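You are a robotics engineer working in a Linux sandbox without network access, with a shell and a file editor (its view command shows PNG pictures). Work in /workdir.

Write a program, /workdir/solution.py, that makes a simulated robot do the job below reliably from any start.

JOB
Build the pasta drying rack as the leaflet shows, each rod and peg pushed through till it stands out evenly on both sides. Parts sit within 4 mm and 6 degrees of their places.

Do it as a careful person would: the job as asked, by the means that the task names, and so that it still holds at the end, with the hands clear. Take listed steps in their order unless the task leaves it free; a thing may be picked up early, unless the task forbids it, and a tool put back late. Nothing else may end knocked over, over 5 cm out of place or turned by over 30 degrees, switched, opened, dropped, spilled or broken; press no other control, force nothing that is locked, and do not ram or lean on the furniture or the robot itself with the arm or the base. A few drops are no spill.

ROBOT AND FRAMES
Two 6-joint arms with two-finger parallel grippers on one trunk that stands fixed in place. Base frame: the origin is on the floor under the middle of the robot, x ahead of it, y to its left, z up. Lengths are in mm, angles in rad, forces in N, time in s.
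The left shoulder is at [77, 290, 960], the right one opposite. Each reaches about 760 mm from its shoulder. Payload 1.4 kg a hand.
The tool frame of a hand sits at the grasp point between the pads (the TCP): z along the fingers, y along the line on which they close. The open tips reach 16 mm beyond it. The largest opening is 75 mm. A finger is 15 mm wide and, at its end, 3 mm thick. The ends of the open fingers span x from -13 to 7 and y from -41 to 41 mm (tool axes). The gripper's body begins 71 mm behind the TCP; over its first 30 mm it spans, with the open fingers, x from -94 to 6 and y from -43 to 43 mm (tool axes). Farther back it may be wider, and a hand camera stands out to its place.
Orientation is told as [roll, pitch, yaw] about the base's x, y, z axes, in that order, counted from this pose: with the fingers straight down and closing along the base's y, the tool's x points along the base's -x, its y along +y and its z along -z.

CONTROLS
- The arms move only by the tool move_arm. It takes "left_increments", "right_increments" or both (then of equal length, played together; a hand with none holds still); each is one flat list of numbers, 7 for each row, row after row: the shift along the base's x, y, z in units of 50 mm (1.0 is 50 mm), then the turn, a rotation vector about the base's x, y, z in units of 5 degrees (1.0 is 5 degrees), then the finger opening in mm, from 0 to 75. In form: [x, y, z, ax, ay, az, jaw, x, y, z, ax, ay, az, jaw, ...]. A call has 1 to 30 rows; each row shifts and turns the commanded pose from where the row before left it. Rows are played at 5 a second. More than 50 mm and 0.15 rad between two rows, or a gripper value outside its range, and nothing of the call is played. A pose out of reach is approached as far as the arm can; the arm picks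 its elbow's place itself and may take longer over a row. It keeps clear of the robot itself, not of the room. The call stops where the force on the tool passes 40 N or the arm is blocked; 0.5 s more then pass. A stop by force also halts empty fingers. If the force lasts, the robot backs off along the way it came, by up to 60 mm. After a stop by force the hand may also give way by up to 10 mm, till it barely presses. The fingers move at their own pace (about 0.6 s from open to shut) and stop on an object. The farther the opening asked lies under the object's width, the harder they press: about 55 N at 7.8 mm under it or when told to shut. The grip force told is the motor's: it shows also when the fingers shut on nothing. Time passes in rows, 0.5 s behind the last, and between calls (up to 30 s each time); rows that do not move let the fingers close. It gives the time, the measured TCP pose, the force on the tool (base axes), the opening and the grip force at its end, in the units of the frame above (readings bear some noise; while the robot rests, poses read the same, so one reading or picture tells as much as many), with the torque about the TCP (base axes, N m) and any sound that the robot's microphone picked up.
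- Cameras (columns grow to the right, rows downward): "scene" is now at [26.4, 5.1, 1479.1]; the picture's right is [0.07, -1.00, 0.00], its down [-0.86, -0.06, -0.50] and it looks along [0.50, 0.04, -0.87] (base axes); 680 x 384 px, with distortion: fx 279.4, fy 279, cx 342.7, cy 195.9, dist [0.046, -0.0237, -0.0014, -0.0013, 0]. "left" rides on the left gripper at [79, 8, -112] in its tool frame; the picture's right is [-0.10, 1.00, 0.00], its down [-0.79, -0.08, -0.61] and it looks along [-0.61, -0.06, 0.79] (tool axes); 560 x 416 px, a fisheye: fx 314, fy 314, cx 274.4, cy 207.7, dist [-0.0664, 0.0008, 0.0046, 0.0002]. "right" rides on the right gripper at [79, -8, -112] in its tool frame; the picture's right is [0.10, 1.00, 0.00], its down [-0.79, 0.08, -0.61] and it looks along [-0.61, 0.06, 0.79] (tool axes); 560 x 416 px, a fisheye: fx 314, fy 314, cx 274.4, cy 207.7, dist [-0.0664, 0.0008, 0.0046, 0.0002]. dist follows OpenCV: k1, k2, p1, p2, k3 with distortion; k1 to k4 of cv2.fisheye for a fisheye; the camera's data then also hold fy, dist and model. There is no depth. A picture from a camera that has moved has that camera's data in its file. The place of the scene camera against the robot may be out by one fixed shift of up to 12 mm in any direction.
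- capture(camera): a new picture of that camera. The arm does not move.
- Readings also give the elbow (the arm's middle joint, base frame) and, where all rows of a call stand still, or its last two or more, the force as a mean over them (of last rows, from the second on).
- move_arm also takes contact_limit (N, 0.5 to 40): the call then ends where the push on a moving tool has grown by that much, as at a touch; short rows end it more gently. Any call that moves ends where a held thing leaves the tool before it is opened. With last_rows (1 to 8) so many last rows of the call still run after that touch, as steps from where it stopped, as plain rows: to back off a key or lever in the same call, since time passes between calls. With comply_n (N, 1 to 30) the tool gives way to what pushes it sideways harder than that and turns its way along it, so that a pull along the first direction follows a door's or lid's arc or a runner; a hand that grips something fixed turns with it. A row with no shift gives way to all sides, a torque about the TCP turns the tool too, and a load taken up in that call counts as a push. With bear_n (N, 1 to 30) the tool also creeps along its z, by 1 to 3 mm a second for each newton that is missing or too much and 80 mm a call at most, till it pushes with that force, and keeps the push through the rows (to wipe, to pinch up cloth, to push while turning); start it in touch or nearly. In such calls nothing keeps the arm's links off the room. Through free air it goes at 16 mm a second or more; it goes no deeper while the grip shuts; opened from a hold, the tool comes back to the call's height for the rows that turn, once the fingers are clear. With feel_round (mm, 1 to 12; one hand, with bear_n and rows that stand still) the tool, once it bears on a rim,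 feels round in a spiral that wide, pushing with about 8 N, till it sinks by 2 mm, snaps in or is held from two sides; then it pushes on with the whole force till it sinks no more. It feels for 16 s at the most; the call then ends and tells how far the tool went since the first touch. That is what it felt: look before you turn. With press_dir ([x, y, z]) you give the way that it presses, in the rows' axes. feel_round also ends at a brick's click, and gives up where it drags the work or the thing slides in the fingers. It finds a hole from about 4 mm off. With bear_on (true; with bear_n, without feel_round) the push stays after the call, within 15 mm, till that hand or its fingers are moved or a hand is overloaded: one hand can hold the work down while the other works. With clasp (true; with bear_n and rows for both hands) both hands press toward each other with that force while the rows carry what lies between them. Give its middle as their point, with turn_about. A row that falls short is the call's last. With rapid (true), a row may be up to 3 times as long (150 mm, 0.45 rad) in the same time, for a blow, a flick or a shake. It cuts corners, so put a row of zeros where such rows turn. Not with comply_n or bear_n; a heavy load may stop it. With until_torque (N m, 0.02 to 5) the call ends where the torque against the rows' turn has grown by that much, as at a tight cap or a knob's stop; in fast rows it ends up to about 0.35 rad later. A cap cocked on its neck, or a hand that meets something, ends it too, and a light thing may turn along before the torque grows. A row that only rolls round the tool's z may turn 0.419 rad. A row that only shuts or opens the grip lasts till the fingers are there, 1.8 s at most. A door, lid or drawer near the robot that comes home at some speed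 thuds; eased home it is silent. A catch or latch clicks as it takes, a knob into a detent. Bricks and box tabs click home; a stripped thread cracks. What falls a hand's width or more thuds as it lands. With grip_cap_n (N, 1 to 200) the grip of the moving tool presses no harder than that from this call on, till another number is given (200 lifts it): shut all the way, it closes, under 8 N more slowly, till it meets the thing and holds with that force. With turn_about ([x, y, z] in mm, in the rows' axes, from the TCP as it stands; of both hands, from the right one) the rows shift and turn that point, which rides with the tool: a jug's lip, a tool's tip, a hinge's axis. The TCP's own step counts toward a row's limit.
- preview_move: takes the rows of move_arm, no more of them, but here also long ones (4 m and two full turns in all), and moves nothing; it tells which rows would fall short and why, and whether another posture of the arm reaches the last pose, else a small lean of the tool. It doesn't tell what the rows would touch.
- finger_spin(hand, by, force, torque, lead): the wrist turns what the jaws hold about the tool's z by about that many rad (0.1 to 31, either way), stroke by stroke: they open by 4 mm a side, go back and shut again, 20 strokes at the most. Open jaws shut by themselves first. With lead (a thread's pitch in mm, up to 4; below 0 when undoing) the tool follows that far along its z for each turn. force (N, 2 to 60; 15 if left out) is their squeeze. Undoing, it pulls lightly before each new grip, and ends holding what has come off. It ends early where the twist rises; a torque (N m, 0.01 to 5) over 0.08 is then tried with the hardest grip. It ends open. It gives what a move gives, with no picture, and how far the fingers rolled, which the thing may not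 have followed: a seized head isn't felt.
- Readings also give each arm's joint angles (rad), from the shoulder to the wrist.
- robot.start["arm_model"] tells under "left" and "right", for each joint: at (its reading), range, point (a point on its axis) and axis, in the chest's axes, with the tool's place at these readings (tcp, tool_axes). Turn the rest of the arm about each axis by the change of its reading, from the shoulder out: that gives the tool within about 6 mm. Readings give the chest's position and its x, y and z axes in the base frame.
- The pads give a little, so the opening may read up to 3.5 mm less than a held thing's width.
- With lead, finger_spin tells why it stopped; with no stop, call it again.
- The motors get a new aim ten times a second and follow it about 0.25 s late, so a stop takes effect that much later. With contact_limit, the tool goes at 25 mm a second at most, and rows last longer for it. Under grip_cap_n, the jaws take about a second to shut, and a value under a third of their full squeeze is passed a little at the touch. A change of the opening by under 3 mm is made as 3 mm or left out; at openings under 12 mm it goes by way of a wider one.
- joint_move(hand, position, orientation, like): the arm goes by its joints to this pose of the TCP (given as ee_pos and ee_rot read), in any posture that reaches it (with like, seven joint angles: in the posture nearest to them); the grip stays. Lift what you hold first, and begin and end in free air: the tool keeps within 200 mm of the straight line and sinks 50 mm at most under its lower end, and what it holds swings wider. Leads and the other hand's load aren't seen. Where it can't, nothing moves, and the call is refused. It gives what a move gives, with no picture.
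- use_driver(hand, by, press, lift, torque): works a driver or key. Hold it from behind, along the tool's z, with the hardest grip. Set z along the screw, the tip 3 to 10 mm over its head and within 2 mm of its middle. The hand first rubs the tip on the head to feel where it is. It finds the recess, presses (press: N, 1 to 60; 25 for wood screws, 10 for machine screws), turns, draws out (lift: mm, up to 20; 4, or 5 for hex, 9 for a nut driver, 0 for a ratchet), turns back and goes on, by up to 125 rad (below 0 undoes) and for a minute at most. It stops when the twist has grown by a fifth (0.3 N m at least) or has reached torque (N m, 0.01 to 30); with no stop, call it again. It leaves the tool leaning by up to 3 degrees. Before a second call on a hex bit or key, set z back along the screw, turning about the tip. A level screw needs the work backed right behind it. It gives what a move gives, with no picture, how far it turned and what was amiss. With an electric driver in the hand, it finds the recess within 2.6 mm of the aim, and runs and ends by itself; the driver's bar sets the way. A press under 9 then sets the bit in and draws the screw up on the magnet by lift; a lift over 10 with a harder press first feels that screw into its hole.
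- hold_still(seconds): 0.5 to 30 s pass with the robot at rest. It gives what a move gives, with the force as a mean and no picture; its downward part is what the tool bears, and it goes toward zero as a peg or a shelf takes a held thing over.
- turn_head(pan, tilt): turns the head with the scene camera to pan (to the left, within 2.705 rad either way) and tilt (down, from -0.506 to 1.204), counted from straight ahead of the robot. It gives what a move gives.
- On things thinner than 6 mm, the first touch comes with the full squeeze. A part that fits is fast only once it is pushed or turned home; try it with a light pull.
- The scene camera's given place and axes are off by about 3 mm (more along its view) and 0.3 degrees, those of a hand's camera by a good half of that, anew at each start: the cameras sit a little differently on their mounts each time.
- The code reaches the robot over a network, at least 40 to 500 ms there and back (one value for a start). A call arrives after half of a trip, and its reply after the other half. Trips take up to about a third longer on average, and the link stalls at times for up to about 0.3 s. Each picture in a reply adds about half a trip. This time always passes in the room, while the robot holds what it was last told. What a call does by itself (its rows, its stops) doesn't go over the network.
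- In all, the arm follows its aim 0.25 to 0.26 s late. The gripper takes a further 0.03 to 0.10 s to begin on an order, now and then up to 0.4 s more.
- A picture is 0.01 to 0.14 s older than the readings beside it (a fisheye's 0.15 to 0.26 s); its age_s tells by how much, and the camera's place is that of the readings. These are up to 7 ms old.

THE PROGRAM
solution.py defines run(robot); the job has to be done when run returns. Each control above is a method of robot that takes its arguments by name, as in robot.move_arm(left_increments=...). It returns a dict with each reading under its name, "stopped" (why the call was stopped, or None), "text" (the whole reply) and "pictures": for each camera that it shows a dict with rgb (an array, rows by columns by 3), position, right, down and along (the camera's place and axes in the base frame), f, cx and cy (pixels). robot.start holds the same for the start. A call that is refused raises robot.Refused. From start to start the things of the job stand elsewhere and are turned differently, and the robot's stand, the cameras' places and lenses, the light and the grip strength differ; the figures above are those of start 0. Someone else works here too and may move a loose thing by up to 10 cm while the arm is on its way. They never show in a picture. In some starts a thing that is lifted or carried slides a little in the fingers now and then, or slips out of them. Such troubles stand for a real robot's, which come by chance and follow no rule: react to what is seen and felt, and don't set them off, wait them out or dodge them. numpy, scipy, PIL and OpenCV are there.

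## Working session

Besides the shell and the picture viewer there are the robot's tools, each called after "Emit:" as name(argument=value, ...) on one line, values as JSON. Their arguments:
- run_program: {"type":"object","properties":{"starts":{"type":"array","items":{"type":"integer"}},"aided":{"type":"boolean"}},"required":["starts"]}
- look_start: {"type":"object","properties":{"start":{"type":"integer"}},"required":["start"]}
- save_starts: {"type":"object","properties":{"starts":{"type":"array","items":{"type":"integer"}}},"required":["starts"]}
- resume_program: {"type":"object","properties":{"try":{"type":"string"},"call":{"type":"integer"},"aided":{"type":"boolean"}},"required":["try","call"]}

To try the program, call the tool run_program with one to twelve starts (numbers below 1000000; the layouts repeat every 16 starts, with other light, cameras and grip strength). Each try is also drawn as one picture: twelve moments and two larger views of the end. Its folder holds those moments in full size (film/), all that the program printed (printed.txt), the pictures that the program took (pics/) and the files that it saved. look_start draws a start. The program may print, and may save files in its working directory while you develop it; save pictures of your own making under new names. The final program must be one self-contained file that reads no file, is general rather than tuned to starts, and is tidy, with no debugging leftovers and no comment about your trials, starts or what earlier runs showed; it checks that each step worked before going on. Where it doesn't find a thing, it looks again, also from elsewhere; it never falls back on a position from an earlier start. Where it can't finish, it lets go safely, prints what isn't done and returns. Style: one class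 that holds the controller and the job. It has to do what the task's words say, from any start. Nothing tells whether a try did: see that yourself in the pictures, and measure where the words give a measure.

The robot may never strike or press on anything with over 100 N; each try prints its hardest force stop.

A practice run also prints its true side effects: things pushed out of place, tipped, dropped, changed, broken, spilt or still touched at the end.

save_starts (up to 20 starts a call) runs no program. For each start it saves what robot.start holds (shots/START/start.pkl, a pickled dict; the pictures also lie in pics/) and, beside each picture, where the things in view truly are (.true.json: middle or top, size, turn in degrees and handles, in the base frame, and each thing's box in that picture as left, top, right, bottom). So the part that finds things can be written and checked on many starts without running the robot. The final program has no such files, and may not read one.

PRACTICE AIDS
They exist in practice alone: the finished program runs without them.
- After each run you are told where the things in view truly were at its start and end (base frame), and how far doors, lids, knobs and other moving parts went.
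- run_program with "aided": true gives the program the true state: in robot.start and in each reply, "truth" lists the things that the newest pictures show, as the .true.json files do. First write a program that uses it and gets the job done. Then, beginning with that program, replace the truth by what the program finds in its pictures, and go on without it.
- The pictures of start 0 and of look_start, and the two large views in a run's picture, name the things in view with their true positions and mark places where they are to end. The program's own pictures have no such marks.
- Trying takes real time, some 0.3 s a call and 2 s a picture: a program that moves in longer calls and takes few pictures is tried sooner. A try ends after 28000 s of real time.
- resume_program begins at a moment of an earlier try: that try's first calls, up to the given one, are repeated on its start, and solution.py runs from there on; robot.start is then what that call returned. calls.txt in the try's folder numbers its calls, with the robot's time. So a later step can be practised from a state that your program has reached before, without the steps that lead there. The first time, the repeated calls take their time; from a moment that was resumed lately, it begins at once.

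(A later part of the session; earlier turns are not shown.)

```bash
cd /workdir && cat src/c_filter.py src/d_search.py
```

```text
    # ---------------------------------------------------------------- the filter

    def add_frame(self, name, parent, pose, spread, kind=None):
        """Takes a frame into the filter, with its pose in its parent and that pose's spread."""
        if name not in self.frames:
            self.frames[name] = SimpleNamespace(span=self.add_states(6))
        entry = self.frames[name]
        entry.parent, entry.pose, entry.kind = parent, pose, kind
        self.cov[entry.span, :] = self.cov[:, entry.span] = 0
        self.loosen(name, spread)

    def add_states(self, count):
        first = len(self.cov)
        self.cov = np.pad(self.cov, (0, count))
        return slice(first, first + count)

    def loosen(self, name, spread, about=(0, 0, 0)):
        """Allows that a frame has moved: shifts (mm) and turns (degrees) in its own axes."""
        span, lever = self.frames[name].span, adjoint(frame(about))
        self.cov[span, span] += lever @ np.diag((np.array(spread, float) * (1, 1, 1, DEG, DEG, DEG)) ** 2) @ lever.T

    def locate(self, name):
        """A frame's pose in the base frame, and how its small motions follow from the states."""
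        entry = self.frames[name]
        pose, slope = self.locate(entry.parent) if entry.parent else (np.eye(4), np.zeros((6, len(self.cov))))
        if name in HANDS:
            arm = self.arms[name]
            tool, points, axes = arm_chain(name, arm.joints + arm.errors)
            slope[:, arm.span] = adjoint(pose) @ np.c_[np.cross(points, axes), axes].T
            pose = pose @ tool
        pose = pose @ entry.pose
        slope[:, entry.span] += adjoint(pose)
        return pose, slope

    def pose(self, name):
        return self.locate(name)[0]

    def relation(self, name, to, at=(0, 0, 0)):
        """The pose of a point of one frame in another, and its slope in that point's axes."""
        (pose, slope), (origin, origin_slope) = self.locate(name), self.locate(to)
        pose = pose @ frame(at)
        return inverse(origin) @ pose, adjoint(inverse(pose)) @ (slope - origin_slope)

    def doubt(self, name, to, at=(0, 0, 0)):
        slope = self.relation(name, to, at)[1]
        return np.sqrt(np.maximum(np.einsum("ij,jk,ik->i", slope, self.cov, slope), 0))

    def attach(self, name, parent, twin=np.eye(4)):
        """From now on the frame rides on another one. A symmetry (twin) renames its axes."""
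        entry, (pose, slope) = self.frames[name], self.relation(name, parent)
        change = np.eye(len(self.cov))
        change[entry.span] = adjoint(inverse(twin)) @ slope
        self.cov, entry.parent, entry.pose = change @ self.cov @ change.T, parent, pose @ twin

    def snapshot(self):
        return {n: f.pose for n, f in self.frames.items()}, {h: a.errors for h, a in self.arms.items()}

    def apply(self, snapshot, step):
        for name, pose in snapshot[0].items():
            self.frames[name].pose = pose @ nudge(step[self.frames[name].span])
        for hand, errors in snapshot[1].items():
            self.arms[hand].errors = errors + step[self.arms[hand].span]

    def assume(self, name, to, pose, spread, at=(0, 0, 0)):
        """Feeds in that a point of a frame has a known pose in another; None leaves an axis free."""
        known = [i for i, s in enumerate(spread) if s is not None]
        noise = np.array([spread[i] * (1 if i < 3 else DEG) for i in known])
        actual, slope = self.relation(name, to, at)
        miss, slope = offset(inverse(actual) @ pose)[known], slope[known]
        gain = self.cov @ slope.T @ np.linalg.inv(slope @ self.cov @ slope.T + np.diag(noise ** 2))
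        self.apply(self.snapshot(), gain @ miss)
        self.cov = self.cov - gain @ slope @ self.cov
        self.cov = (self.cov + self.cov.T) / 2

    def follow_arm(self, hand, joints):
        """Takes in new joint readings; the farther an arm went, the less its old error holds."""
        arm, entry = self.arms[hand], self.frames[hand]
        way, arm.joints = np.abs(joints - arm.joints), joints
        if way.max() < 0.003:
            return
        self.cov[arm.span, arm.span] += np.diag(JOINT_PLAY ** 2 * np.minimum(way / 0.3, 1))
        keep = np.exp(-way.sum() / 0.6)
        entry.pose = nudge(keep * offset(entry.pose))
        self.cov[entry.span, :] *= keep
        self.cov[:, entry.span] *= keep
        self.loosen(hand, np.sqrt(1 - keep ** 2) * TOOL_WANDER + (0.1, 0.1, 0.1, 0.03, 0.03, 0.03), about=(0, 0, -100))

    # ---------------------------------------------------------------- seeing

    def parts(self):
        return [name for name, entry in self.frames.items() if entry.kind]

    def hand_solids(self, hand, tool, gap):
        """The fingers, the gripper's body and the camera of a hand at a pose."""
        fingers = [moved_solid(tool @ frame(EY * side * gap / 2), FINGERS[side]) for side in (-1, 1)]
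        camera = moved_solid(tool @ self.frames[hand + " camera"].pose, CAMERA_BOX.solids[0])
        return fingers + [moved_solid(tool, planes) for planes in PALM.solids] + [camera]

    def screens(self, camera, poses):
        """What can hide an edge from a camera: solids with margins, and the arms' links."""
        solids, links = [], []
        for name, pose in poses.items():
            if self.frames[name].kind:
                solids += [(moved_solid(pose, planes), -0.4) for planes in SHAPES[self.frames[name].kind].solids]
        for hand in HANDS:
            own = self.hand_solids(hand, poses[hand], self.arms[hand].gap)
            if hand == camera:
                solids += [(planes, 1.0) for planes in own[:3]]
            else:
                solids += [(planes, 2.0) for planes in own[:2]] + [(planes, 6.0) for planes in own[2:]]
                links.append(link_centres(hand, self.arms[hand].joints))
        return solids, np.vstack(links)

    @staticmethod
    def unhidden(screens, eye, points):
        solids, links = screens
        seen = np.ones(len(points), bool)
        for planes, margin in solids:
            seen &= ~hides(planes, eye, points, margin)
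        rays, centres = points - eye, links - eye
        share = np.clip(rays @ centres.T / (rays * rays).sum(1)[:, None], 0, 1)
        return seen & (np.linalg.norm(share[..., None] * rays[:, None] - centres, axis=2) > 50).all(1)

    @staticmethod
    def facing_edges(kind, eye):
        """The edge samples of a shape that face an eye: point, direction, way into the part, length, crease."""
        rows = SHAPES[kind].edges
        point, along, face, other, length, code = *np.split(rows[:, :12], 4, 1), rows[:, 12], rows[:, 13]
        view = unit(eye - point)
        a, b = (view * face).sum(1), (view * other).sum(1)
        crease = np.minimum(a, b) > 0.1 * (code == 2)
        shown = np.where(code == 1, a > 0.2, (np.maximum(a, b) > 0.1) & ((code == 0) | ~crease))
        sliver = np.where(code == 0, (np.minimum(a, b) > 0) & (np.minimum(a, b) < 0.07), False)
        keep = shown & ~sliver
        found = [point[keep], along[keep], -(face + other)[keep], length[keep], (crease & (code == 0))[keep]]
        found[2][(code == 1)[keep]] = -other[keep & (code == 1)]
        if kind in ROUND:
            radius, half = ROUND[kind]
            toward, distance = unit(eye * (1, 0, 1)), max(np.hypot(eye[0], eye[2]), radius * 1.5)
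            ticks = np.arange(3 - half, half - 2.9, 4.0)[:, None] * EY
            for side in (-1, 1):
                out = radius / distance * toward + side * np.sqrt(1 - (radius / distance) ** 2) * np.cross(EY, toward)
                count = len(ticks)
                more = [ticks + radius * out, np.tile(EY, (count, 1)), np.tile(-out, (count, 1)),
                        np.full(count, 4.0), np.zeros(count, bool)]
                found = [np.concatenate(pair) for pair in zip(found, more)]
        return found

    def expected_edges(self, camera, picture, names):
        """Where the filter expects edges in a picture, and how they move with the states."""
        located = {name: self.locate(name) for name in self.parts() + list(HANDS)}
        view, view_slope = self.locate(camera + " camera")
        screens, into = self.screens(camera, {n: pose for n, (pose, _) in located.items()}), inverse(view)
        rows = []
        for index, name in enumerate(names):
            pose = located[name][0]
            point, along, inward, length, crease = self.facing_edges(self.frames[name].kind, carry(inverse(pose), view[:3, 3]))
            rows.append(np.c_[carry(pose, point), along @ pose[:3, :3].T, inward @ pose[:3, :3].T, length, crease,
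                              np.full(len(point), index)])
        rows = np.vstack(rows)
        local = carry(into, rows[:, :3])
        rows = rows[in_view(picture, project(picture, local)) & (local[:, 2] > 25)]
        rows = rows[self.unhidden(screens, view[:3, 3], rows[:, :3])]
        points, owner = rows[:, :3], rows[:, 11].astype(int)
        pixels = project(picture, carry(into, points))
        by_point = np.stack([project(picture, carry(into, points + 0.01 * axis)) - pixels for axis in np.eye(3)], -1) / 0.01
        along, inward = (np.einsum("nij,nj->ni", by_point, rows[:, k:k + 3]) for k in (3, 6))
        normal = unit(along[:, ::-1] * (1, -1))
        normal *= np.where((normal * inward).sum(1) > 0, -1, 1)[:, None]
        by_motion = np.concatenate([by_point, np.cross(points[:, None], by_point)], 2)
        slope, end = np.zeros((len(rows), 2, len(self.cov))), np.zeros(len(rows), bool)
        for index, name in enumerate(names):
            own = owner == index
            slope[own] = by_motion[own] @ (located[name][1] - view_slope)
            if self.frames[name].kind in ROUND:
                end[own] = np.abs((unit(by_point[own] @ located[name][0][:3, 1]) * normal[own]).sum(1)) > 0.6
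        return SimpleNamespace(pixels=pixels, normal=normal, slope=slope, owner=owner, crease=rows[:, 10] > 0, end=end,
                               length=np.linalg.norm(along, axis=1) * rows[:, 9])

    @staticmethod
    def find_edges(image, edges, reach):
        """For each expected edge, how far out along its normal a fitting one lies, and how strong it is."""
        ticks = np.arange(-np.ceil(reach.max()) - 3, np.ceil(reach.max()) + 3.1, 0.5)
        line = edges.pixels[:, None] + ticks[None, :, None] * edges.normal[:, None]
        across = edges.normal[:, None, ::-1] * (1, -1)
        profile = sum(colours_at(image, line + k * across) for k in (-1.2, 0, 1.2)) / 3
        strength = 2 * np.linalg.norm(gaussian_filter1d(profile, 1.4, axis=1, order=1), axis=2)
        wooden = warmth(profile) > 0.06
        middle = strength[:, 4:-4]
        peak = (middle > strength[:, 3:-5]) & (middle >= strength[:, 5:-3]) & (middle > 2.5) & wooden[:, :-8]
        peak &= wooden[:, 8:] | ~edges.crease[:, None]
        spread = ticks[4:-4] / reach[:, None]
        score = peak * np.sqrt(np.minimum(middle, 30)) * np.exp(-1.2 * spread ** 2) * (np.abs(spread) <= 1)
        rows, best = np.arange(len(score)), score.argmax(1) + 4
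        a, b, c = (strength[rows, best + k] for k in (-1, 0, 1))
        return ticks[best] + 0.25 * (a - c) / np.minimum(a - 2 * b + c, -1e-6), b * (score.max(1) > 0)

    @staticmethod
    def edge_distances(image):
        """For eight ways that an edge can face, the distance to the nearest edge of wood facing so."""
        smooth = cv2.GaussianBlur(image, (0, 0), 0.9)
        dx, dy = cv2.Sobel(smooth, cv2.CV_32F, 1, 0), cv2.Sobel(smooth, cv2.CV_32F, 0, 1)
        channel = (dx * dx + dy * dy).argmax(2)[..., None]
        dx, dy = (np.take_along_axis(d, channel, 2)[..., 0] for d in (dx, dy))
        v, u = np.nonzero(cv2.Canny(dx.astype(np.int16), dy.astype(np.int16), 22, 45, L2gradient=True))
        pixels, normal = np.c_[u, v], unit(np.c_[dx[v, u], dy[v, u]])
        pixels, normal = np.vstack([pixels, pixels]), np.vstack([normal, -normal])
        wooden = warmth(colours_at(image, (pixels - 2.5 * normal)[:, None][:32000])[:, 0]) > 0.08
        pixels, normal = pixels[:32000][wooden], normal[:32000][wooden]
        maps = np.ones((8, *image.shape[:2]), np.uint8)
        for way in range(8):
            facing = normal @ (np.cos(way * np.pi / 4), np.sin(way * np.pi / 4)) > 0.85
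            maps[way, pixels[facing, 1], pixels[facing, 0]] = 0
        return np.array([cv2.distanceTransform(m, cv2.DIST_L2, 3) for m in maps])

    @staticmethod
    def mismatch(distances, pixels, normal, cap):
        """From 0 to 1, how far rows of edge samples lie from real edges that face their way."""
        way = np.round(np.arctan2(normal[:, 1], normal[:, 0]) / (np.pi / 4)).astype(int) % 8
        u, v = (np.clip((pixels[:, k::2] + 0.5).astype(np.int32), 0, distances.shape[2 - k] - 1) for k in (0, 1))
        return np.minimum(distances[way, v, u] / cap, 1).mean(1)

    def search_states(self, distances, edges, start):
        """A sampling search, within the filter's doubt, for states that lay the expected edges on real ones."""
        count, weight = 350, edges.length * (1 + 5 * edges.end)
        chosen = np.searchsorted(np.cumsum(weight), (np.arange(count) + 0.5) * weight.sum() / count)
        values, vectors = np.linalg.eigh(self.cov)
        root = vectors * np.sqrt(np.maximum(values, 0))
        flow = edges.slope[chosen].reshape(2 * count, -1)
        _, sizes, modes = np.linalg.svd(flow @ root, full_matrices=False)
        sizes = sizes / np.sqrt(count)
        basis = root @ modes[:np.clip((sizes > 0.4).sum(), 2, 14)].T
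        origin, flow = edges.pixels[chosen].ravel() - flow @ start, flow @ basis
        draws = self.random.normal(0, 1.2, (2500, basis.shape[1]))
        for cap in np.geomspace(np.clip(sizes[0], 4, 14), 2.5, 8):
            cost = self.mismatch(distances, origin + draws @ flow.T, edges.normal[chosen], cap) + 0.004 * (draws ** 2).sum(1)
            best = draws[np.argsort(cost)[:40]]
            parents = best[self.random.integers(0, 40, (3, 700))]
            jitter = self.random.normal(0, 1, parents[0].shape) * np.minimum(0.25 * cap / sizes[:basis.shape[1]], 0.4)
            draws = np.vstack([best, parents[0] + 0.5 * (parents[1] - parents[2]) + jitter])
        return basis @ best[0]

    def search_ends(self, distances, edges, cov):
        """A change of the states that slides rods and pegs till their ends lie on real edges."""
        change = np.zeros(len(cov))
        for owner in np.unique(edges.owner[edges.end]):
            own = edges.end & (edges.owner == owner)
            slope = np.einsum("ni,nij->nj", edges.normal[own], edges.slope[own])
            doubt = np.sqrt(np.maximum(((slope @ cov) * slope).sum(1), 0.01))
            sigmas = np.linspace(-3.5, 3.5, 2 * int(7 * doubt.max()) + 3)
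            changes = change + sigmas[:, None] * (cov @ slope[doubt.argmax()]) / doubt.max()
            pixels = edges.pixels[own].ravel() + changes @ edges.slope[own].reshape(-1, len(cov)).T
            cost = self.mismatch(distances, pixels, edges.normal[own], 2.5) + 0.025 * sigmas ** 2
            if cost.min() < 0.7:
                change = changes[cost.argmin()]
        return change

    def fit_picture(self, camera, picture, names):
        """Updates the filter with a picture. Gives, for each part, the share of its expected edges that was found,
        their length in pixels, and the length found of a round part's ends less that not found."""
        image = picture["rgb"].astype(np.float32)
        prior, step, result = self.snapshot(), np.zeros(len(self.cov)), dict.fromkeys(names, Match(0, 0, 0))
        cov, distances = self.cov, self.edge_distances(image)
        for stage, reach in enumerate((None, None, 5.0, 3.5, 2.5, 2.0)):
            edges = self.expected_edges(camera, picture, names)
            if len(edges.pixels) < 12:
                self.apply(prior, 0 * step)
                return result
            slope = np.einsum("ni,nij->nj", edges.normal, edges.slope)
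            doubt = np.sqrt(np.maximum(((slope @ self.cov) * slope).sum(1), 0))
            if reach is None:
                if max(np.percentile(doubt, 90), (doubt * edges.end).max()) > (7.0 if stage else 2.0):
                    step = self.search_states(distances, edges, step)
                    self.apply(prior, step)
                continue
            if stage == 4:
                change = self.search_ends(distances, edges, cov)
                step, edges.pixels = step + change, edges.pixels + edges.slope @ change
            miss, strength = self.find_edges(image, edges, np.minimum(1.8 + 3 * doubt, reach))
            strength *= ~edges.end | (stage >= 4)
            weight = np.minimum(edges.length / 6, 1) * (strength > 0) / (0.6 ** 2 + (4 / np.maximum(strength, 1)) ** 2)
            bulge = (edges.owner[:, None] == np.arange(len(names))) * ~edges.crease[:, None] * 0.25
            target, left = miss + slope @ step, miss
            for _ in range(4):
                robust = weight / (1 + (left / (0.22 * reach)) ** 2) ** 1.5
                coupling, own = slope.T @ (robust[:, None] * bulge), 1 + robust @ bulge ** 2
                information = slope.T @ (robust[:, None] * slope) - coupling @ (coupling / own).T
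                pull = slope.T @ (robust * target) - coupling @ ((robust * target) @ bulge / own)
                cov = np.linalg.solve(np.eye(len(step)) + self.cov @ information, self.cov)
                step = cov @ pull
                left = target - slope @ step
                left = left - bulge @ ((robust * left) @ bulge / own)
            self.apply(prior, step)
        self.cov = (cov + cov.T) / 2
        good = (strength > 0) & (np.abs(left) < 0.9)
        for index, name in enumerate(names):
            length = edges.length * (edges.owner == index)
            result[name] = Match(length @ good / max(length.sum(), 1), length.sum(), length @ (edges.end * (2 * good - 1)))
        self.last_fit = (edges, good, miss)
        return result

    # ---------------------------------------------------------------- finding

    def blanked(self, camera, picture):
        """A picture with the parts blacked out that are in the rack or in a hand."""
        rgb, into = picture["rgb"].copy(), inverse(self.pose(camera + " camera"))
        for name in self.parts() if "base" in self.parts() else ():
            points = carry(into @ self.pose(name), SHAPES[self.frames[name].kind].skin)
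            if self.frames[name].parent != "table" and points[:, 2].min() > 20:
                outline = cv2.convexHull(project(picture, points).round().astype(np.int32))
                cv2.fillConvexPoly(rgb, outline, (0, 0, 0))
                cv2.polylines(rgb, [outline], True, (0, 0, 0), 5)
        return {**picture, "rgb": rgb}

    def spot(self, camera, picture, kind, lie, count, area=WORK_AREA):
        """The best places in a picture for a kind of part that lies on the table, clear of the known parts: score, pose."""
        axes, middle, top = LIES[kind][lie]
        cell, step = {"peg": (1.5, 6), "peg rest": (3.0, 10), "rod": (2.5, 2)}.get(kind, (3.0, 3))
        places, colours = top_view(self.blanked(camera, picture), self.pose(camera + " camera"), TABLE_Z + top, cell, *area)
        table = table_and_leaflet(colours)[0]
        if not table.any():
            return []
        image, places = likeness(kind, lie, colours, table), places - EZ * (top - middle)
        scores, yaws = np.full(image.shape, -1.0), np.zeros(image.shape)
        for yaw in np.arange(-90, 270 if kind == "upright" else 90, step) * DEG:
            score = cv2.filter2D(image, -1, stencil(kind, turn(EZ * yaw) @ axes, cell), borderType=cv2.BORDER_CONSTANT)
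            yaws[score > scores], scores = yaw, np.maximum(score, scores)
        spots, known = [], [(self.frames[name].kind, self.pose(name)) for name in self.parts()]
        while len(spots) < count:
            for other, pose in known:
                scores[depth_in(other, carry(inverse(pose), places)) < (4 if other == "base" and kind in ROUND else 12)] = -1
            best = np.unravel_index(scores.argmax(), scores.shape)
            known = [(kind, frame(places[best], turn(EZ * yaws[best]) @ axes))]
            spots.append((scores[best], known[0][1]))
        return spots

    def register(self, name, camera, pose, slack):
        """Takes a part that a camera spotted into the filter; it lies level, give or take some slack (mm)."""
        kind, view = name.split()[0], self.pose(camera + " camera")
        upward = np.abs(pose[2, :3]) > 0.7
        spread = np.r_[np.where(upward, slack, 30), np.where(upward, 10, slack / 3)]
        spread[4] *= kind not in ROUND
        self.add_frame(name, "table", shifted(pose, -TABLE_Z * EZ), spread, kind)
        self.assume(name, camera + " camera", inverse(view) @ pose,
                    [None if up else 4 + slack for up in upward] + [(4 if kind == "peg" else 2) if up else None for up in upward])

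    def spot_missing(self, camera, picture, point=None, reach=0.0):
        """Looks in a picture, all over or round a point, for the parts whose places are not known, and confirms them.
        Pegs are too small for the head's camera."""
        sought = self.missing()
        for kind in KIT:
            around = reach + (0 if kind == "peg" else 150)
            area = (point[:2] - around, point[:2] + around) if reach else WORK_AREA
            for lie in range(len(LIES[kind])):
                names = [name for name in self.missing() if name.startswith(kind)]
                if not names or (kind == "peg" and camera == "scene"):
                    break
                spots = self.spot(camera, picture, kind, lie, len(names), area)
                self.note("spots", kind, lie, [round(score, 2) for score, _ in spots])
                for name, (score, pose) in zip(names, spots):
                    if score > SPOT_SCORE[kind][lie]:
                        if kind == "base" and pose[0, 0] < 0:
                            pose = pose @ frame(axes=turn(EZ * np.pi))
                        disturbed = name in self.frames and kind != "base"
                        self.register(name, camera, pose, (8 if kind in ROUND else 1.5) if disturbed else 0.2)
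        self.confirm([name for name in sought if name in self.parts()])

    def missing(self):
        return [name for name in NAMES if name not in self.parts()]

    def forget(self, name):
        """Strikes a part off the known ones, and its place in the rack off the filled ones."""
        self.frames[name].kind = None
        for slot in self.slots:
            if slot.part == name:
                slot.part, slot.done = None, False
        for rider in self.parts() if name != "base" else ():
            if self.frames[rider].parent == name:
                self.attach(rider, "base")

    def overlook(self, point, height):
        """Brings a free hand's camera high over a point of the table. Gives the hand, or None."""
        for hand in sorted(HANDS, key=lambda side: np.linalg.norm(arm_root(side) - point)):
            heading = np.arctan2(*(point - arm_root(hand))[1::-1])
            body, obstacles = self.body(hand, 75), self.obstacles()
            for lean, aside in product(np.arange(5, 56, 10) * DEG, (0, 0.5, -0.5)):
                pose = frame(point, tool_axes(heading + aside, lean)) @ frame((-15, 0, -height))
                joints, room = self.joints_for(hand, pose)
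                if not self.arms[hand].holds and room > 15 and self.clearance(hand, joints, body, obstacles) > 35:
                    self.park(OTHER[hand])
                    self.travel(hand, pose)
                    self.set_jaw(hand, 75)
                    return hand
        return None

    def note_leaflet(self, picture):
        """Puts a screen of obstacle points where the leaflet stands, with some to spare on both sides."""
        places, colours = top_view(picture, self.pose("scene camera"), TABLE_Z, 3.0, *WORK_AREA)
        sheet = table_and_leaflet(colours)[1]
        columns = np.nonzero(sheet.any(0))[0]
        if len(columns) > 40:
            columns = columns[len(columns) // 4:-len(columns) // 4]
            foot = places[sheet[:, columns].argmax(0), columns]
            line = np.polyfit(foot[:, 1], foot[:, 0], 1)
            y, z = np.meshgrid(foot[:, 1].mean() + np.arange(-300, 301, 15), np.arange(0, 281, 15))
            self.leaflet = np.stack([np.polyval(line, y) + 0.15 * z, y, TABLE_Z + z], -1).reshape(-1, 3)

    def survey(self):
        """Finds the parts whose places are not known: with the head's camera, then with the hands' from above."""
        self.park(*HANDS)
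        picture = self.robot.capture(camera="scene")["pictures"]["scene"]
        if not len(self.leaflet):
            self.note_leaflet(picture)
        self.spot_missing("scene", picture)
        hints = []
        for kind in {name.split()[0] for name in self.missing()}:
            hints += [(score + 0.2, pose) for score, pose in self.spot("scene", picture, "peg rest" if kind == "peg" else kind, 0, 2)]
            hints += self.spot("scene", picture, kind, -1, 3)
        self.note("hints", [(round(score, 2), pose[:2, 3].round()) for score, pose in hints])
        stops = [(pose[:3, 3], 130) for score, pose in sorted(hints, key=lambda hint: -hint[0]) if score > 0.45]
        stops += [(np.array([x, y, TABLE_Z]), 220) for x, y in product((350, 580), (-450, -220, 10, 240, 470))]
        for point, height in stops:
            hand = self.missing() and self.overlook(point, height)
            if hand:
                self.see(hand)
                self.spot_missing(hand, self.picture, point, 0.7 * height)

    def confirm(self, names):
        """Checks spotted parts from above with the hands' cameras, and forgets those that are not there."""
        while names:
            point = self.pose(names[0])[:3, 3]
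            hand = self.overlook(point, 130 if names[0].startswith("peg") else 170)
            near = [name for name in names if hand and np.linalg.norm(self.pose(name)[:3, 3] - point) < 170]
            lost = self.see(hand, near) if hand else []
            clear = [name for name in near if self.fits[name].length > 1.5 * SHAPES[self.frames[name].kind].radius]
            for name in lost:
                self.forget(name)
            names = [name for name in names[1:] if name not in lost + clear]
```

```bash
cd /workdir && cat src/d_seeing.py src/e_motion.py
```

```text
    def see(self, camera, wanted=(), fresh=True):
        """Takes a picture into the filter. Gives those of the wanted parts that are in view and not where they should be."""
        if fresh:
            self.picture = self.robot.capture(camera=camera)["pictures"][camera]
        eye, before, best = self.pose(camera + " camera")[:3, 3], (self.snapshot(), self.cov.copy()), None
        names = [name for name in self.parts() if name in wanted or self.frames[name].kind not in ROUND
                 or np.linalg.norm(self.pose(name)[:3, 3] - eye) < 330]
        for attempt in range(4):
            self.restore(*before)
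            for name in set(best[1]) & set(wanted) if best else ():
                self.allow_move(name, 3 if attempt == 3 else 1)
            for hand in HANDS if attempt >= 2 else ():
                self.loosen(hand, (2.5, 2.5, 2.5, 0.6, 0.6, 0.6), about=(0, 0, -100))
            fits = self.fit_picture(camera, self.picture, names)
            score = sum(fit.share * fit.length for fit in fits.values()) / (1 + sum(fit.length for fit in fits.values()))
            lost = [name for name, fit in fits.items() if fit.length > 50 and fit.share < FOUND_SHARE[self.frames[name].kind]]
            if best is None or score > best[0] + 0.02 * attempt:
                best = score, lost, self.snapshot(), self.cov, fits
            if best[0] > 0.75 and not set(best[1]) & set(wanted):
                break
        _, lost, *state, self.fits = best
        self.restore(*(before if lost else state))
        if lost and len(lost) < len(names):
            self.fit_picture(camera, self.picture, [name for name in names if name not in lost])
        self.note("see", camera, self.picture, self.fits)
        return [name for name in wanted if name in lost]

    def expect(self, camera, name):
        if self.see(camera, [name]):
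            raise Lost([name])

    def allow_move(self, name, size):
        """Allows that a part has moved a little, in the ways that are open to it."""
        entry = self.frames[name]
        if entry.parent in HANDS:
            self.allow_slip(entry.parent, size)
        elif entry.parent == "table":
            up = np.abs(entry.pose[2, :3]) if entry.kind not in ROUND else np.full(3, 0.5) * (1, 0, 1)
            self.loosen(name, 2 * size * np.r_[1.05 - up, 0.02 + up])
        else:
            self.allow_sway(size)
            sag = {"peg": 2.0, "rod": 0.7}.get(entry.kind, 0.4)
            hole = inverse(entry.pose)[1, 3] * EY * (entry.kind in ROUND)
            self.loosen(name, size * np.r_[0.3 + 2 * np.abs(SEATS[entry.kind].way), sag, 0.4, sag], about=hole)

    def restore(self, snapshot, cov):
        self.apply(snapshot, np.zeros(len(cov)))
        self.cov = cov.copy()

    def view_doubt(self, hand, joints, pair, focus):
        """The covariance of one part's pose against another's, at a point, from a picture at these joint readings."""
        arm, spread = self.arms[hand], np.zeros((6, 6))
        arm.joints, actual = joints, arm.joints
        edges = self.expected_edges(hand, self.robot.start["pictures"][hand], pair)
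        arm.joints = actual
        for index, name in enumerate(pair):
            own, lever = edges.owner == index, adjoint(inverse(self.pose(name)) @ frame(focus)) / TURN_LEVER
            slope = np.einsum("ni,nij->nj", edges.normal[own], edges.slope[own][..., self.frames[name].span]) @ lever
            slope = np.c_[slope, ~edges.crease[own] / 10]
            weight = np.minimum(edges.length[own] / 6, 1) * np.where(edges.crease[own], 0.5, 1.5)
            spread += np.linalg.inv(slope.T @ (weight[:, None] * slope) + np.eye(7) / 16)[:6, :6]
        return spread

    def find_view(self, hand, pair, point, keep_off=None):
        """Free joint readings from which a hand's camera adds most to what is known of a point of one part against another."""
        arm, count, pose = self.arms[hand], 5000, self.pose(pair[0])
        focus = carry(pose, point)
        slope = TURN_LEVER[:, None] * adjoint(frame(axes=pose[:3, :3])) @ self.relation(*pair, point)[1]
        known = np.linalg.inv(slope @ self.cov @ slope.T + np.eye(6) / 50)
        toward = np.arctan2(*(focus - arm_root(hand))[1::-1])
        angles = self.random.uniform((-1.5, 0, -1.8), (1.5, 1.8, 1.8), (count, 3)) + (toward, 0, 0)
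        rays = np.c_[self.random.uniform((-0.5, -0.5), (0.5, -0.05), (count, 2)), np.ones(count)]
        spots = carry(self.frames[hand + " camera"].pose, unit(rays) * self.random.uniform(170, 330, (count, 1)))
        poses = np.array([frame(focus, tool_axes(*angle)) @ frame(-spot) for angle, spot in zip(angles, spots)])
        joints, room = self.joints_for(hand, poses)
        body, obstacles = self.body(hand, 75), self.obstacles(arm=OTHER[hand])
        if keep_off is not None:
            obstacles = np.r_[obstacles, keep_off]
        views = []
        heights = (poses[:, 2, :3] @ body.points.T).min(1) + poses[:, 2, 3] - TABLE_Z
        for candidate in joints[(room > 12) & (heights > 60)]:
            if len(views) < 60 and self.clearance(hand, candidate, body, obstacles) > 25:
                spread = self.view_doubt(hand, candidate, pair, focus)
                doubt = np.trace(np.linalg.inv(known + np.linalg.inv(spread))) + 0.03 * np.trace(spread[:3, :3])
                views.append((doubt * (1 + np.linalg.norm((candidate - arm.joints) * JOINT_LEVER) / 2000), candidate))
        for _, candidate in sorted(views, key=lambda view: view[0])[:6]:
            if self.route(hand, candidate, 15.0):
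                return candidate
        raise Trouble(f"the {hand} hand has no place to look from")

    def look(self, hand, pair, point=(0, 0, 0), keep_off=None):
        """A free hand looks at a point of one part against another from a good place. Gives the parts not found."""
        self.travel(hand, self.pose_for(hand, self.find_view(hand, pair, point, keep_off)))
        self.set_jaw(hand, 75)
        return self.see(hand, pair)

    def sight(self, hand, pair, point, keep_off):
        """A free hand looks from place after place till a point of one part is known against another well enough."""
        enough, seen = 0.5 + 0.5 * EY * (self.frames[pair[0]].kind in ROUND), False
        for _ in range(3):
            lost = self.look(hand, pair, point, keep_off)
            self.note("sight", pair, lost, self.doubt(*pair, point)[:3])
            seen |= not lost
            if not lost and (self.doubt(*pair, point)[:3] < enough).all():
                break
        if not seen:
            raise Lost(lost)

    # ---------------------------------------------------------------- moving

    def joints_for(self, hand, pose):
        """The joint readings at which a hand truly has a pose, and the room left there (mm, below 0: none)."""
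        joints, reach = arm_joints(hand, inverse(self.frames[hand + " root"].pose) @ pose @ inverse(self.frames[hand].pose))
        joints = joints - self.arms[hand].errors
        return joints, np.minimum(reach, 150 * np.minimum(joints - JOINT_LOW, JOINT_HIGH - joints).min(-1))

    def pose_for(self, hand, joints):
        return self.frames[hand + " root"].pose @ arm_pose(hand, joints + self.arms[hand].errors) @ self.frames[hand].pose

    def play(self, hand, aims, **options):
        """Sends the arm through aims, given as the tool's poses in its readings. Gives why it stopped, or None."""
        arm, rows = self.arms[hand], []
        for aim in aims:
            step = np.r_[aim[:3, 3] - arm.command[:3, 3], turn_of(aim @ inverse(arm.command))]
            count = 1 + int(max(np.linalg.norm(step[:3]) / 48, np.linalg.norm(step[3:]) / 0.14))
            rows += [np.r_[step[:3] / 50 / count, step[3:] / (5 * DEG) / count, arm.jaw]] * count
            arm.command = aim
        for first in range(0, len(rows), 30):
            increments = {hand + "_increments": np.ravel(rows[first:first + 30]).tolist()}
            self.take_reading(self.robot.move_arm(**increments, **options))
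            if self.reading["stopped"] or "out of reach" in self.reading["text"]:
                arm.command, arm.drag = self.read_tool(hand), np.zeros(6)
                return self.reading["stopped"] or SHORT
        return None

    def follow(self, hand, path, learn=0.0, **options):
        """Moves through joint readings, aiming ahead by the joints' friction. In free air, a share (learn)
        of what the arm misses at the end is made up for in later moves."""
        arm, aims = self.arms[hand], []
        for before, joints in zip([arm.joints, *path], path):
            arm.drag = np.clip(arm.drag + (joints - before) / 0.003, -1, 1)
            aims.append(arm_pose(hand, joints + FRICTION_LAG * arm.drag))
        stopped = self.play(hand, aims + aims[-1:] * 2, **options)
        arm.command = blend(arm.command, arm_pose(hand, arm.joints + FRICTION_LAG * arm.drag), learn)
        return stopped

    def line(self, hand, pose, step=12.0, learn=0.0, **options):
        """Moves the hand straight to a pose, by a step (mm) in each row."""
        start = self.pose(hand)
        change = offset(inverse(start) @ pose)
        count = 1 + int(max(np.linalg.norm(change[:3]), 300 * np.linalg.norm(change[3:])) / step)
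        path, room = self.joints_for(hand, np.array([blend(start, pose, (k + 1) / count) for k in range(count)]))
        return self.follow(hand, path[:max(1, np.cumprod(room > -2).sum())], learn, **options)

    def stroke(self, hand, pose, way, back=25.0, learn=1.0):
        """Backs off and runs up to a pose along a way. Small moves stick, but the same stroke ends alike each time."""
        path = self.joints_for(hand, np.array([shifted(pose, -share * back * way) for share in (1, 0.65, 0.3, 0)]))[0]
        run = path[-1] - path[0]
        start = path[0] - np.where(run < 0, -1, 1) * np.maximum(RUN_UP - np.abs(run), 0)
        return self.follow(hand, [(self.arms[hand].joints + start) / 2, start, start, start, *path[1:]], learn)

    def set_jaw(self, hand, jaw, squeeze=200):
        arm, order = self.arms[hand], (float(np.clip(jaw, 0, 75)), squeeze)
        if order != (arm.jaw, arm.squeeze):
            arm.jaw, arm.squeeze = order
            self.play(hand, [arm.command] * 4, grip_cap_n=squeeze)

    def body(self, hand, gap, load=None):
        """A hand's solids, all but the fingers with some to spare, and points on them, in its own axes.
        A load is the kind and pose of a held part."""
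        solids = self.hand_solids(hand, np.eye(4), gap)
        solids[2:] = [planes - (0, 0, 0, 7) for planes in solids[2:]]
        points = [finger_skin(side) + EY * side * gap / 2 for side in (-1, 1)]
        points += [PALM.skin[::7], carry(self.frames[hand + " camera"].pose, CAMERA_BOX.skin[::3])]
        if load:
            solids += [moved_solid(load[1], planes) for planes in SHAPES[load[0]].solids]
            points.append(carry(load[1], SHAPES[load[0]].skin[::3]))
        points = np.vstack(points)
        size = max(len(planes) for planes in solids)
        return SimpleNamespace(planes=np.vstack([np.resize(planes, (size, 4)) for planes in solids]), count=len(solids),
                               points=points, low=points.min(0) - 7, high=points.max(0) + 7)

    def load(self, hand):
        name = self.arms[hand].holds
        return name and (self.frames[name].kind, inverse(self.pose(hand)) @ self.pose(name))

    def arm_points(self, hand, joints, body, berth=0.0):
        """An arm as an obstacle: points, each with a radius."""
        points, links = carry(self.pose_for(hand, joints), body.points), link_centres(hand, joints)
        return np.r_[np.c_[points, np.full(len(points), berth)], np.c_[links, np.full(len(links), LINK_RADIUS + berth)]]

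    def obstacles(self, ignore=(), arm=None, berth=15.0):
        """Points on the things on the table, and on an arm if one is named."""
        things = [(self.frames[name].kind, self.pose(name)) for name in self.parts() if name not in ignore]
        points = np.vstack([PLATFORM] + [carry(pose, SHAPES[kind].skin) for kind, pose in things + list(self.rests.items())])
        points = np.r_[np.c_[points, np.zeros(len(points))], np.c_[self.leaflet, np.full(len(self.leaflet), 8)]]
        if arm:
            points = np.r_[points, self.arm_points(arm, self.arms[arm].joints, self.body(arm, self.arms[arm].gap), berth)]
        return points

    @staticmethod
    def body_clearance(body, tool, obstacles, most):
        local, radius = carry(inverse(tool), obstacles[:, :3]), obstacles[:, 3]
        near = np.maximum(body.low - local, local - body.high).max(1) - radius < most
        if not near.any():
            return most
        depth = (body.planes[:, :3] @ local[near].T + body.planes[:, 3:]).reshape(body.count, -1, near.sum())
        return min(most, (depth.max(1).min(0) - radius[near]).min())

    def clearance(self, hand, joints, body, obstacles, most=40.0):
        """How far an arm with its hand stays from the obstacles and the table, which the fingers may graze."""
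        tool, links = self.pose_for(hand, joints), link_centres(hand, joints)
        points = carry(tool, body.points)
        least = min(most, points[:, 2].min() - self.frames["table"].pose[2, 3] + 3)
        high = obstacles[obstacles[:, 2] + obstacles[:, 3] > links[1:, 2].min() - LINK_RADIUS - most]
        if len(high):
            least = min(least, (cdist(links[1:], high[:, :3]) - high[:, 3]).min() - LINK_RADIUS)
        upper_arm = np.c_[links[:6], np.full(6, LINK_RADIUS)]
        return self.body_clearance(body, tool, np.r_[obstacles, upper_arm], least)

    def route(self, hand, goal, berth):
        """A free way to joint readings, as the corners of straight legs. The corners of the last ways serve again."""
        arm = self.arms[hand]
        body, obstacles = self.body(hand, arm.gap, self.load(hand)), self.obstacles([arm.holds], OTHER[hand], berth)
        nodes = [arm.joints, goal]
        ends = [(joints, self.clearance(hand, joints, body, obstacles)) for joints in nodes]

        def free(start, end, margin):
            length, share = max(np.abs(end - start) @ JOINT_LEVER, 1), 0.0
            while share < 1:
                joints = start + share * (end - start)
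                need = min([margin] + [room - 2 + 0.06 * np.abs(joints - near) @ JOINT_LEVER for near, room in ends])
                room = self.clearance(hand, joints, body, obstacles, 60)
                if room < need:
                    return False
                share += max(1.5 * room, 15) / length
            return True

        for pose in [self.pose_for(hand, joints) for joints in nodes]:
            back = -pose[:3, 2]
            vias = [shifted(pose, by) for by in (50 * EZ, 120 * EZ, 50 * back, 110 * back, 60 * (back + EZ), 130 * (back + EZ))]
            nodes += [joints for joints, room in zip(*self.joints_for(hand, np.array(vias))) if room > 5]
        nodes += arm.trail
        for share in self.random.uniform(0, 1, 50):
            joints = arm.joints + share * (goal - arm.joints) + self.random.normal((0, -0.35, 0, -0.1, 0, 0), 0.3)
            if self.joints_for(hand, self.pose_for(hand, joints))[1] > 10 and joints[2] > 0.6:
                nodes.append(joints)
        for margin in (30, 15, 7):
            lengths, checked = cdist(nodes * JOINT_LEVER, nodes * JOINT_LEVER) + 60, set()
            while True:
                before, way = dijkstra(lengths, indices=0, return_predecessors=True)[1], [1]
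                while way[0] > 0:
                    way.insert(0, before[way[0]])
                if way[0] < 0:
                    break
                for leg in zip(way, way[1:]):
                    if leg not in checked and not free(nodes[leg[0]], nodes[leg[1]], margin):
                        lengths[leg] = lengths[leg[::-1]] = np.inf
                        break
                    checked.add(leg)
                else:
                    arm.trail = ([nodes[k] for k in way] + arm.trail)[:14]
                    return [nodes[k] for k in way]
        return None

    def travel(self, hand, pose, make_room=True):
        """Takes a hand to a pose by a free way, with a wider berth for the other arm if the robot holds it back.
        If there is none, the other hand makes room, unless it holds something."""
        arm, goal, other = self.arms[hand], self.joints_for(hand, pose)[0], OTHER[hand]
        for attempt in range(6):
            if np.abs(goal - arm.joints).max() < (0.08 if attempt else 0.02):
                return
            legs = self.route(hand, goal, 15.0 + 12 * attempt)
            if (legs is None or attempt > 1) and make_room and not self.arms[other].holds:
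                self.travel(other, parking_pose(other), False)
                return self.travel(hand, pose, False)
            if legs is None:
                raise Trouble(f"no free way for the {hand} hand")
            path = []
            for start, end in zip(legs, legs[1:]):
                count = 2 + int(np.linalg.norm((end - start) * JOINT_LEVER) / 28)
                path += [start + (end - start) * (1 - np.cos(np.pi * (k + 1) / count)) / 2 for k in range(count)]
            if self.follow(hand, path, 0.6) not in (None, SHORT):
                raise Trouble(f"the {hand} arm was stopped on its way")
        raise Trouble(f"the {hand} arm did not get to its goal")

    def park(self, *hands):
        for hand in hands:
            if np.abs(self.pose(hand) - parking_pose(hand)).max() > 40:
                self.travel(hand, parking_pose(hand))
```

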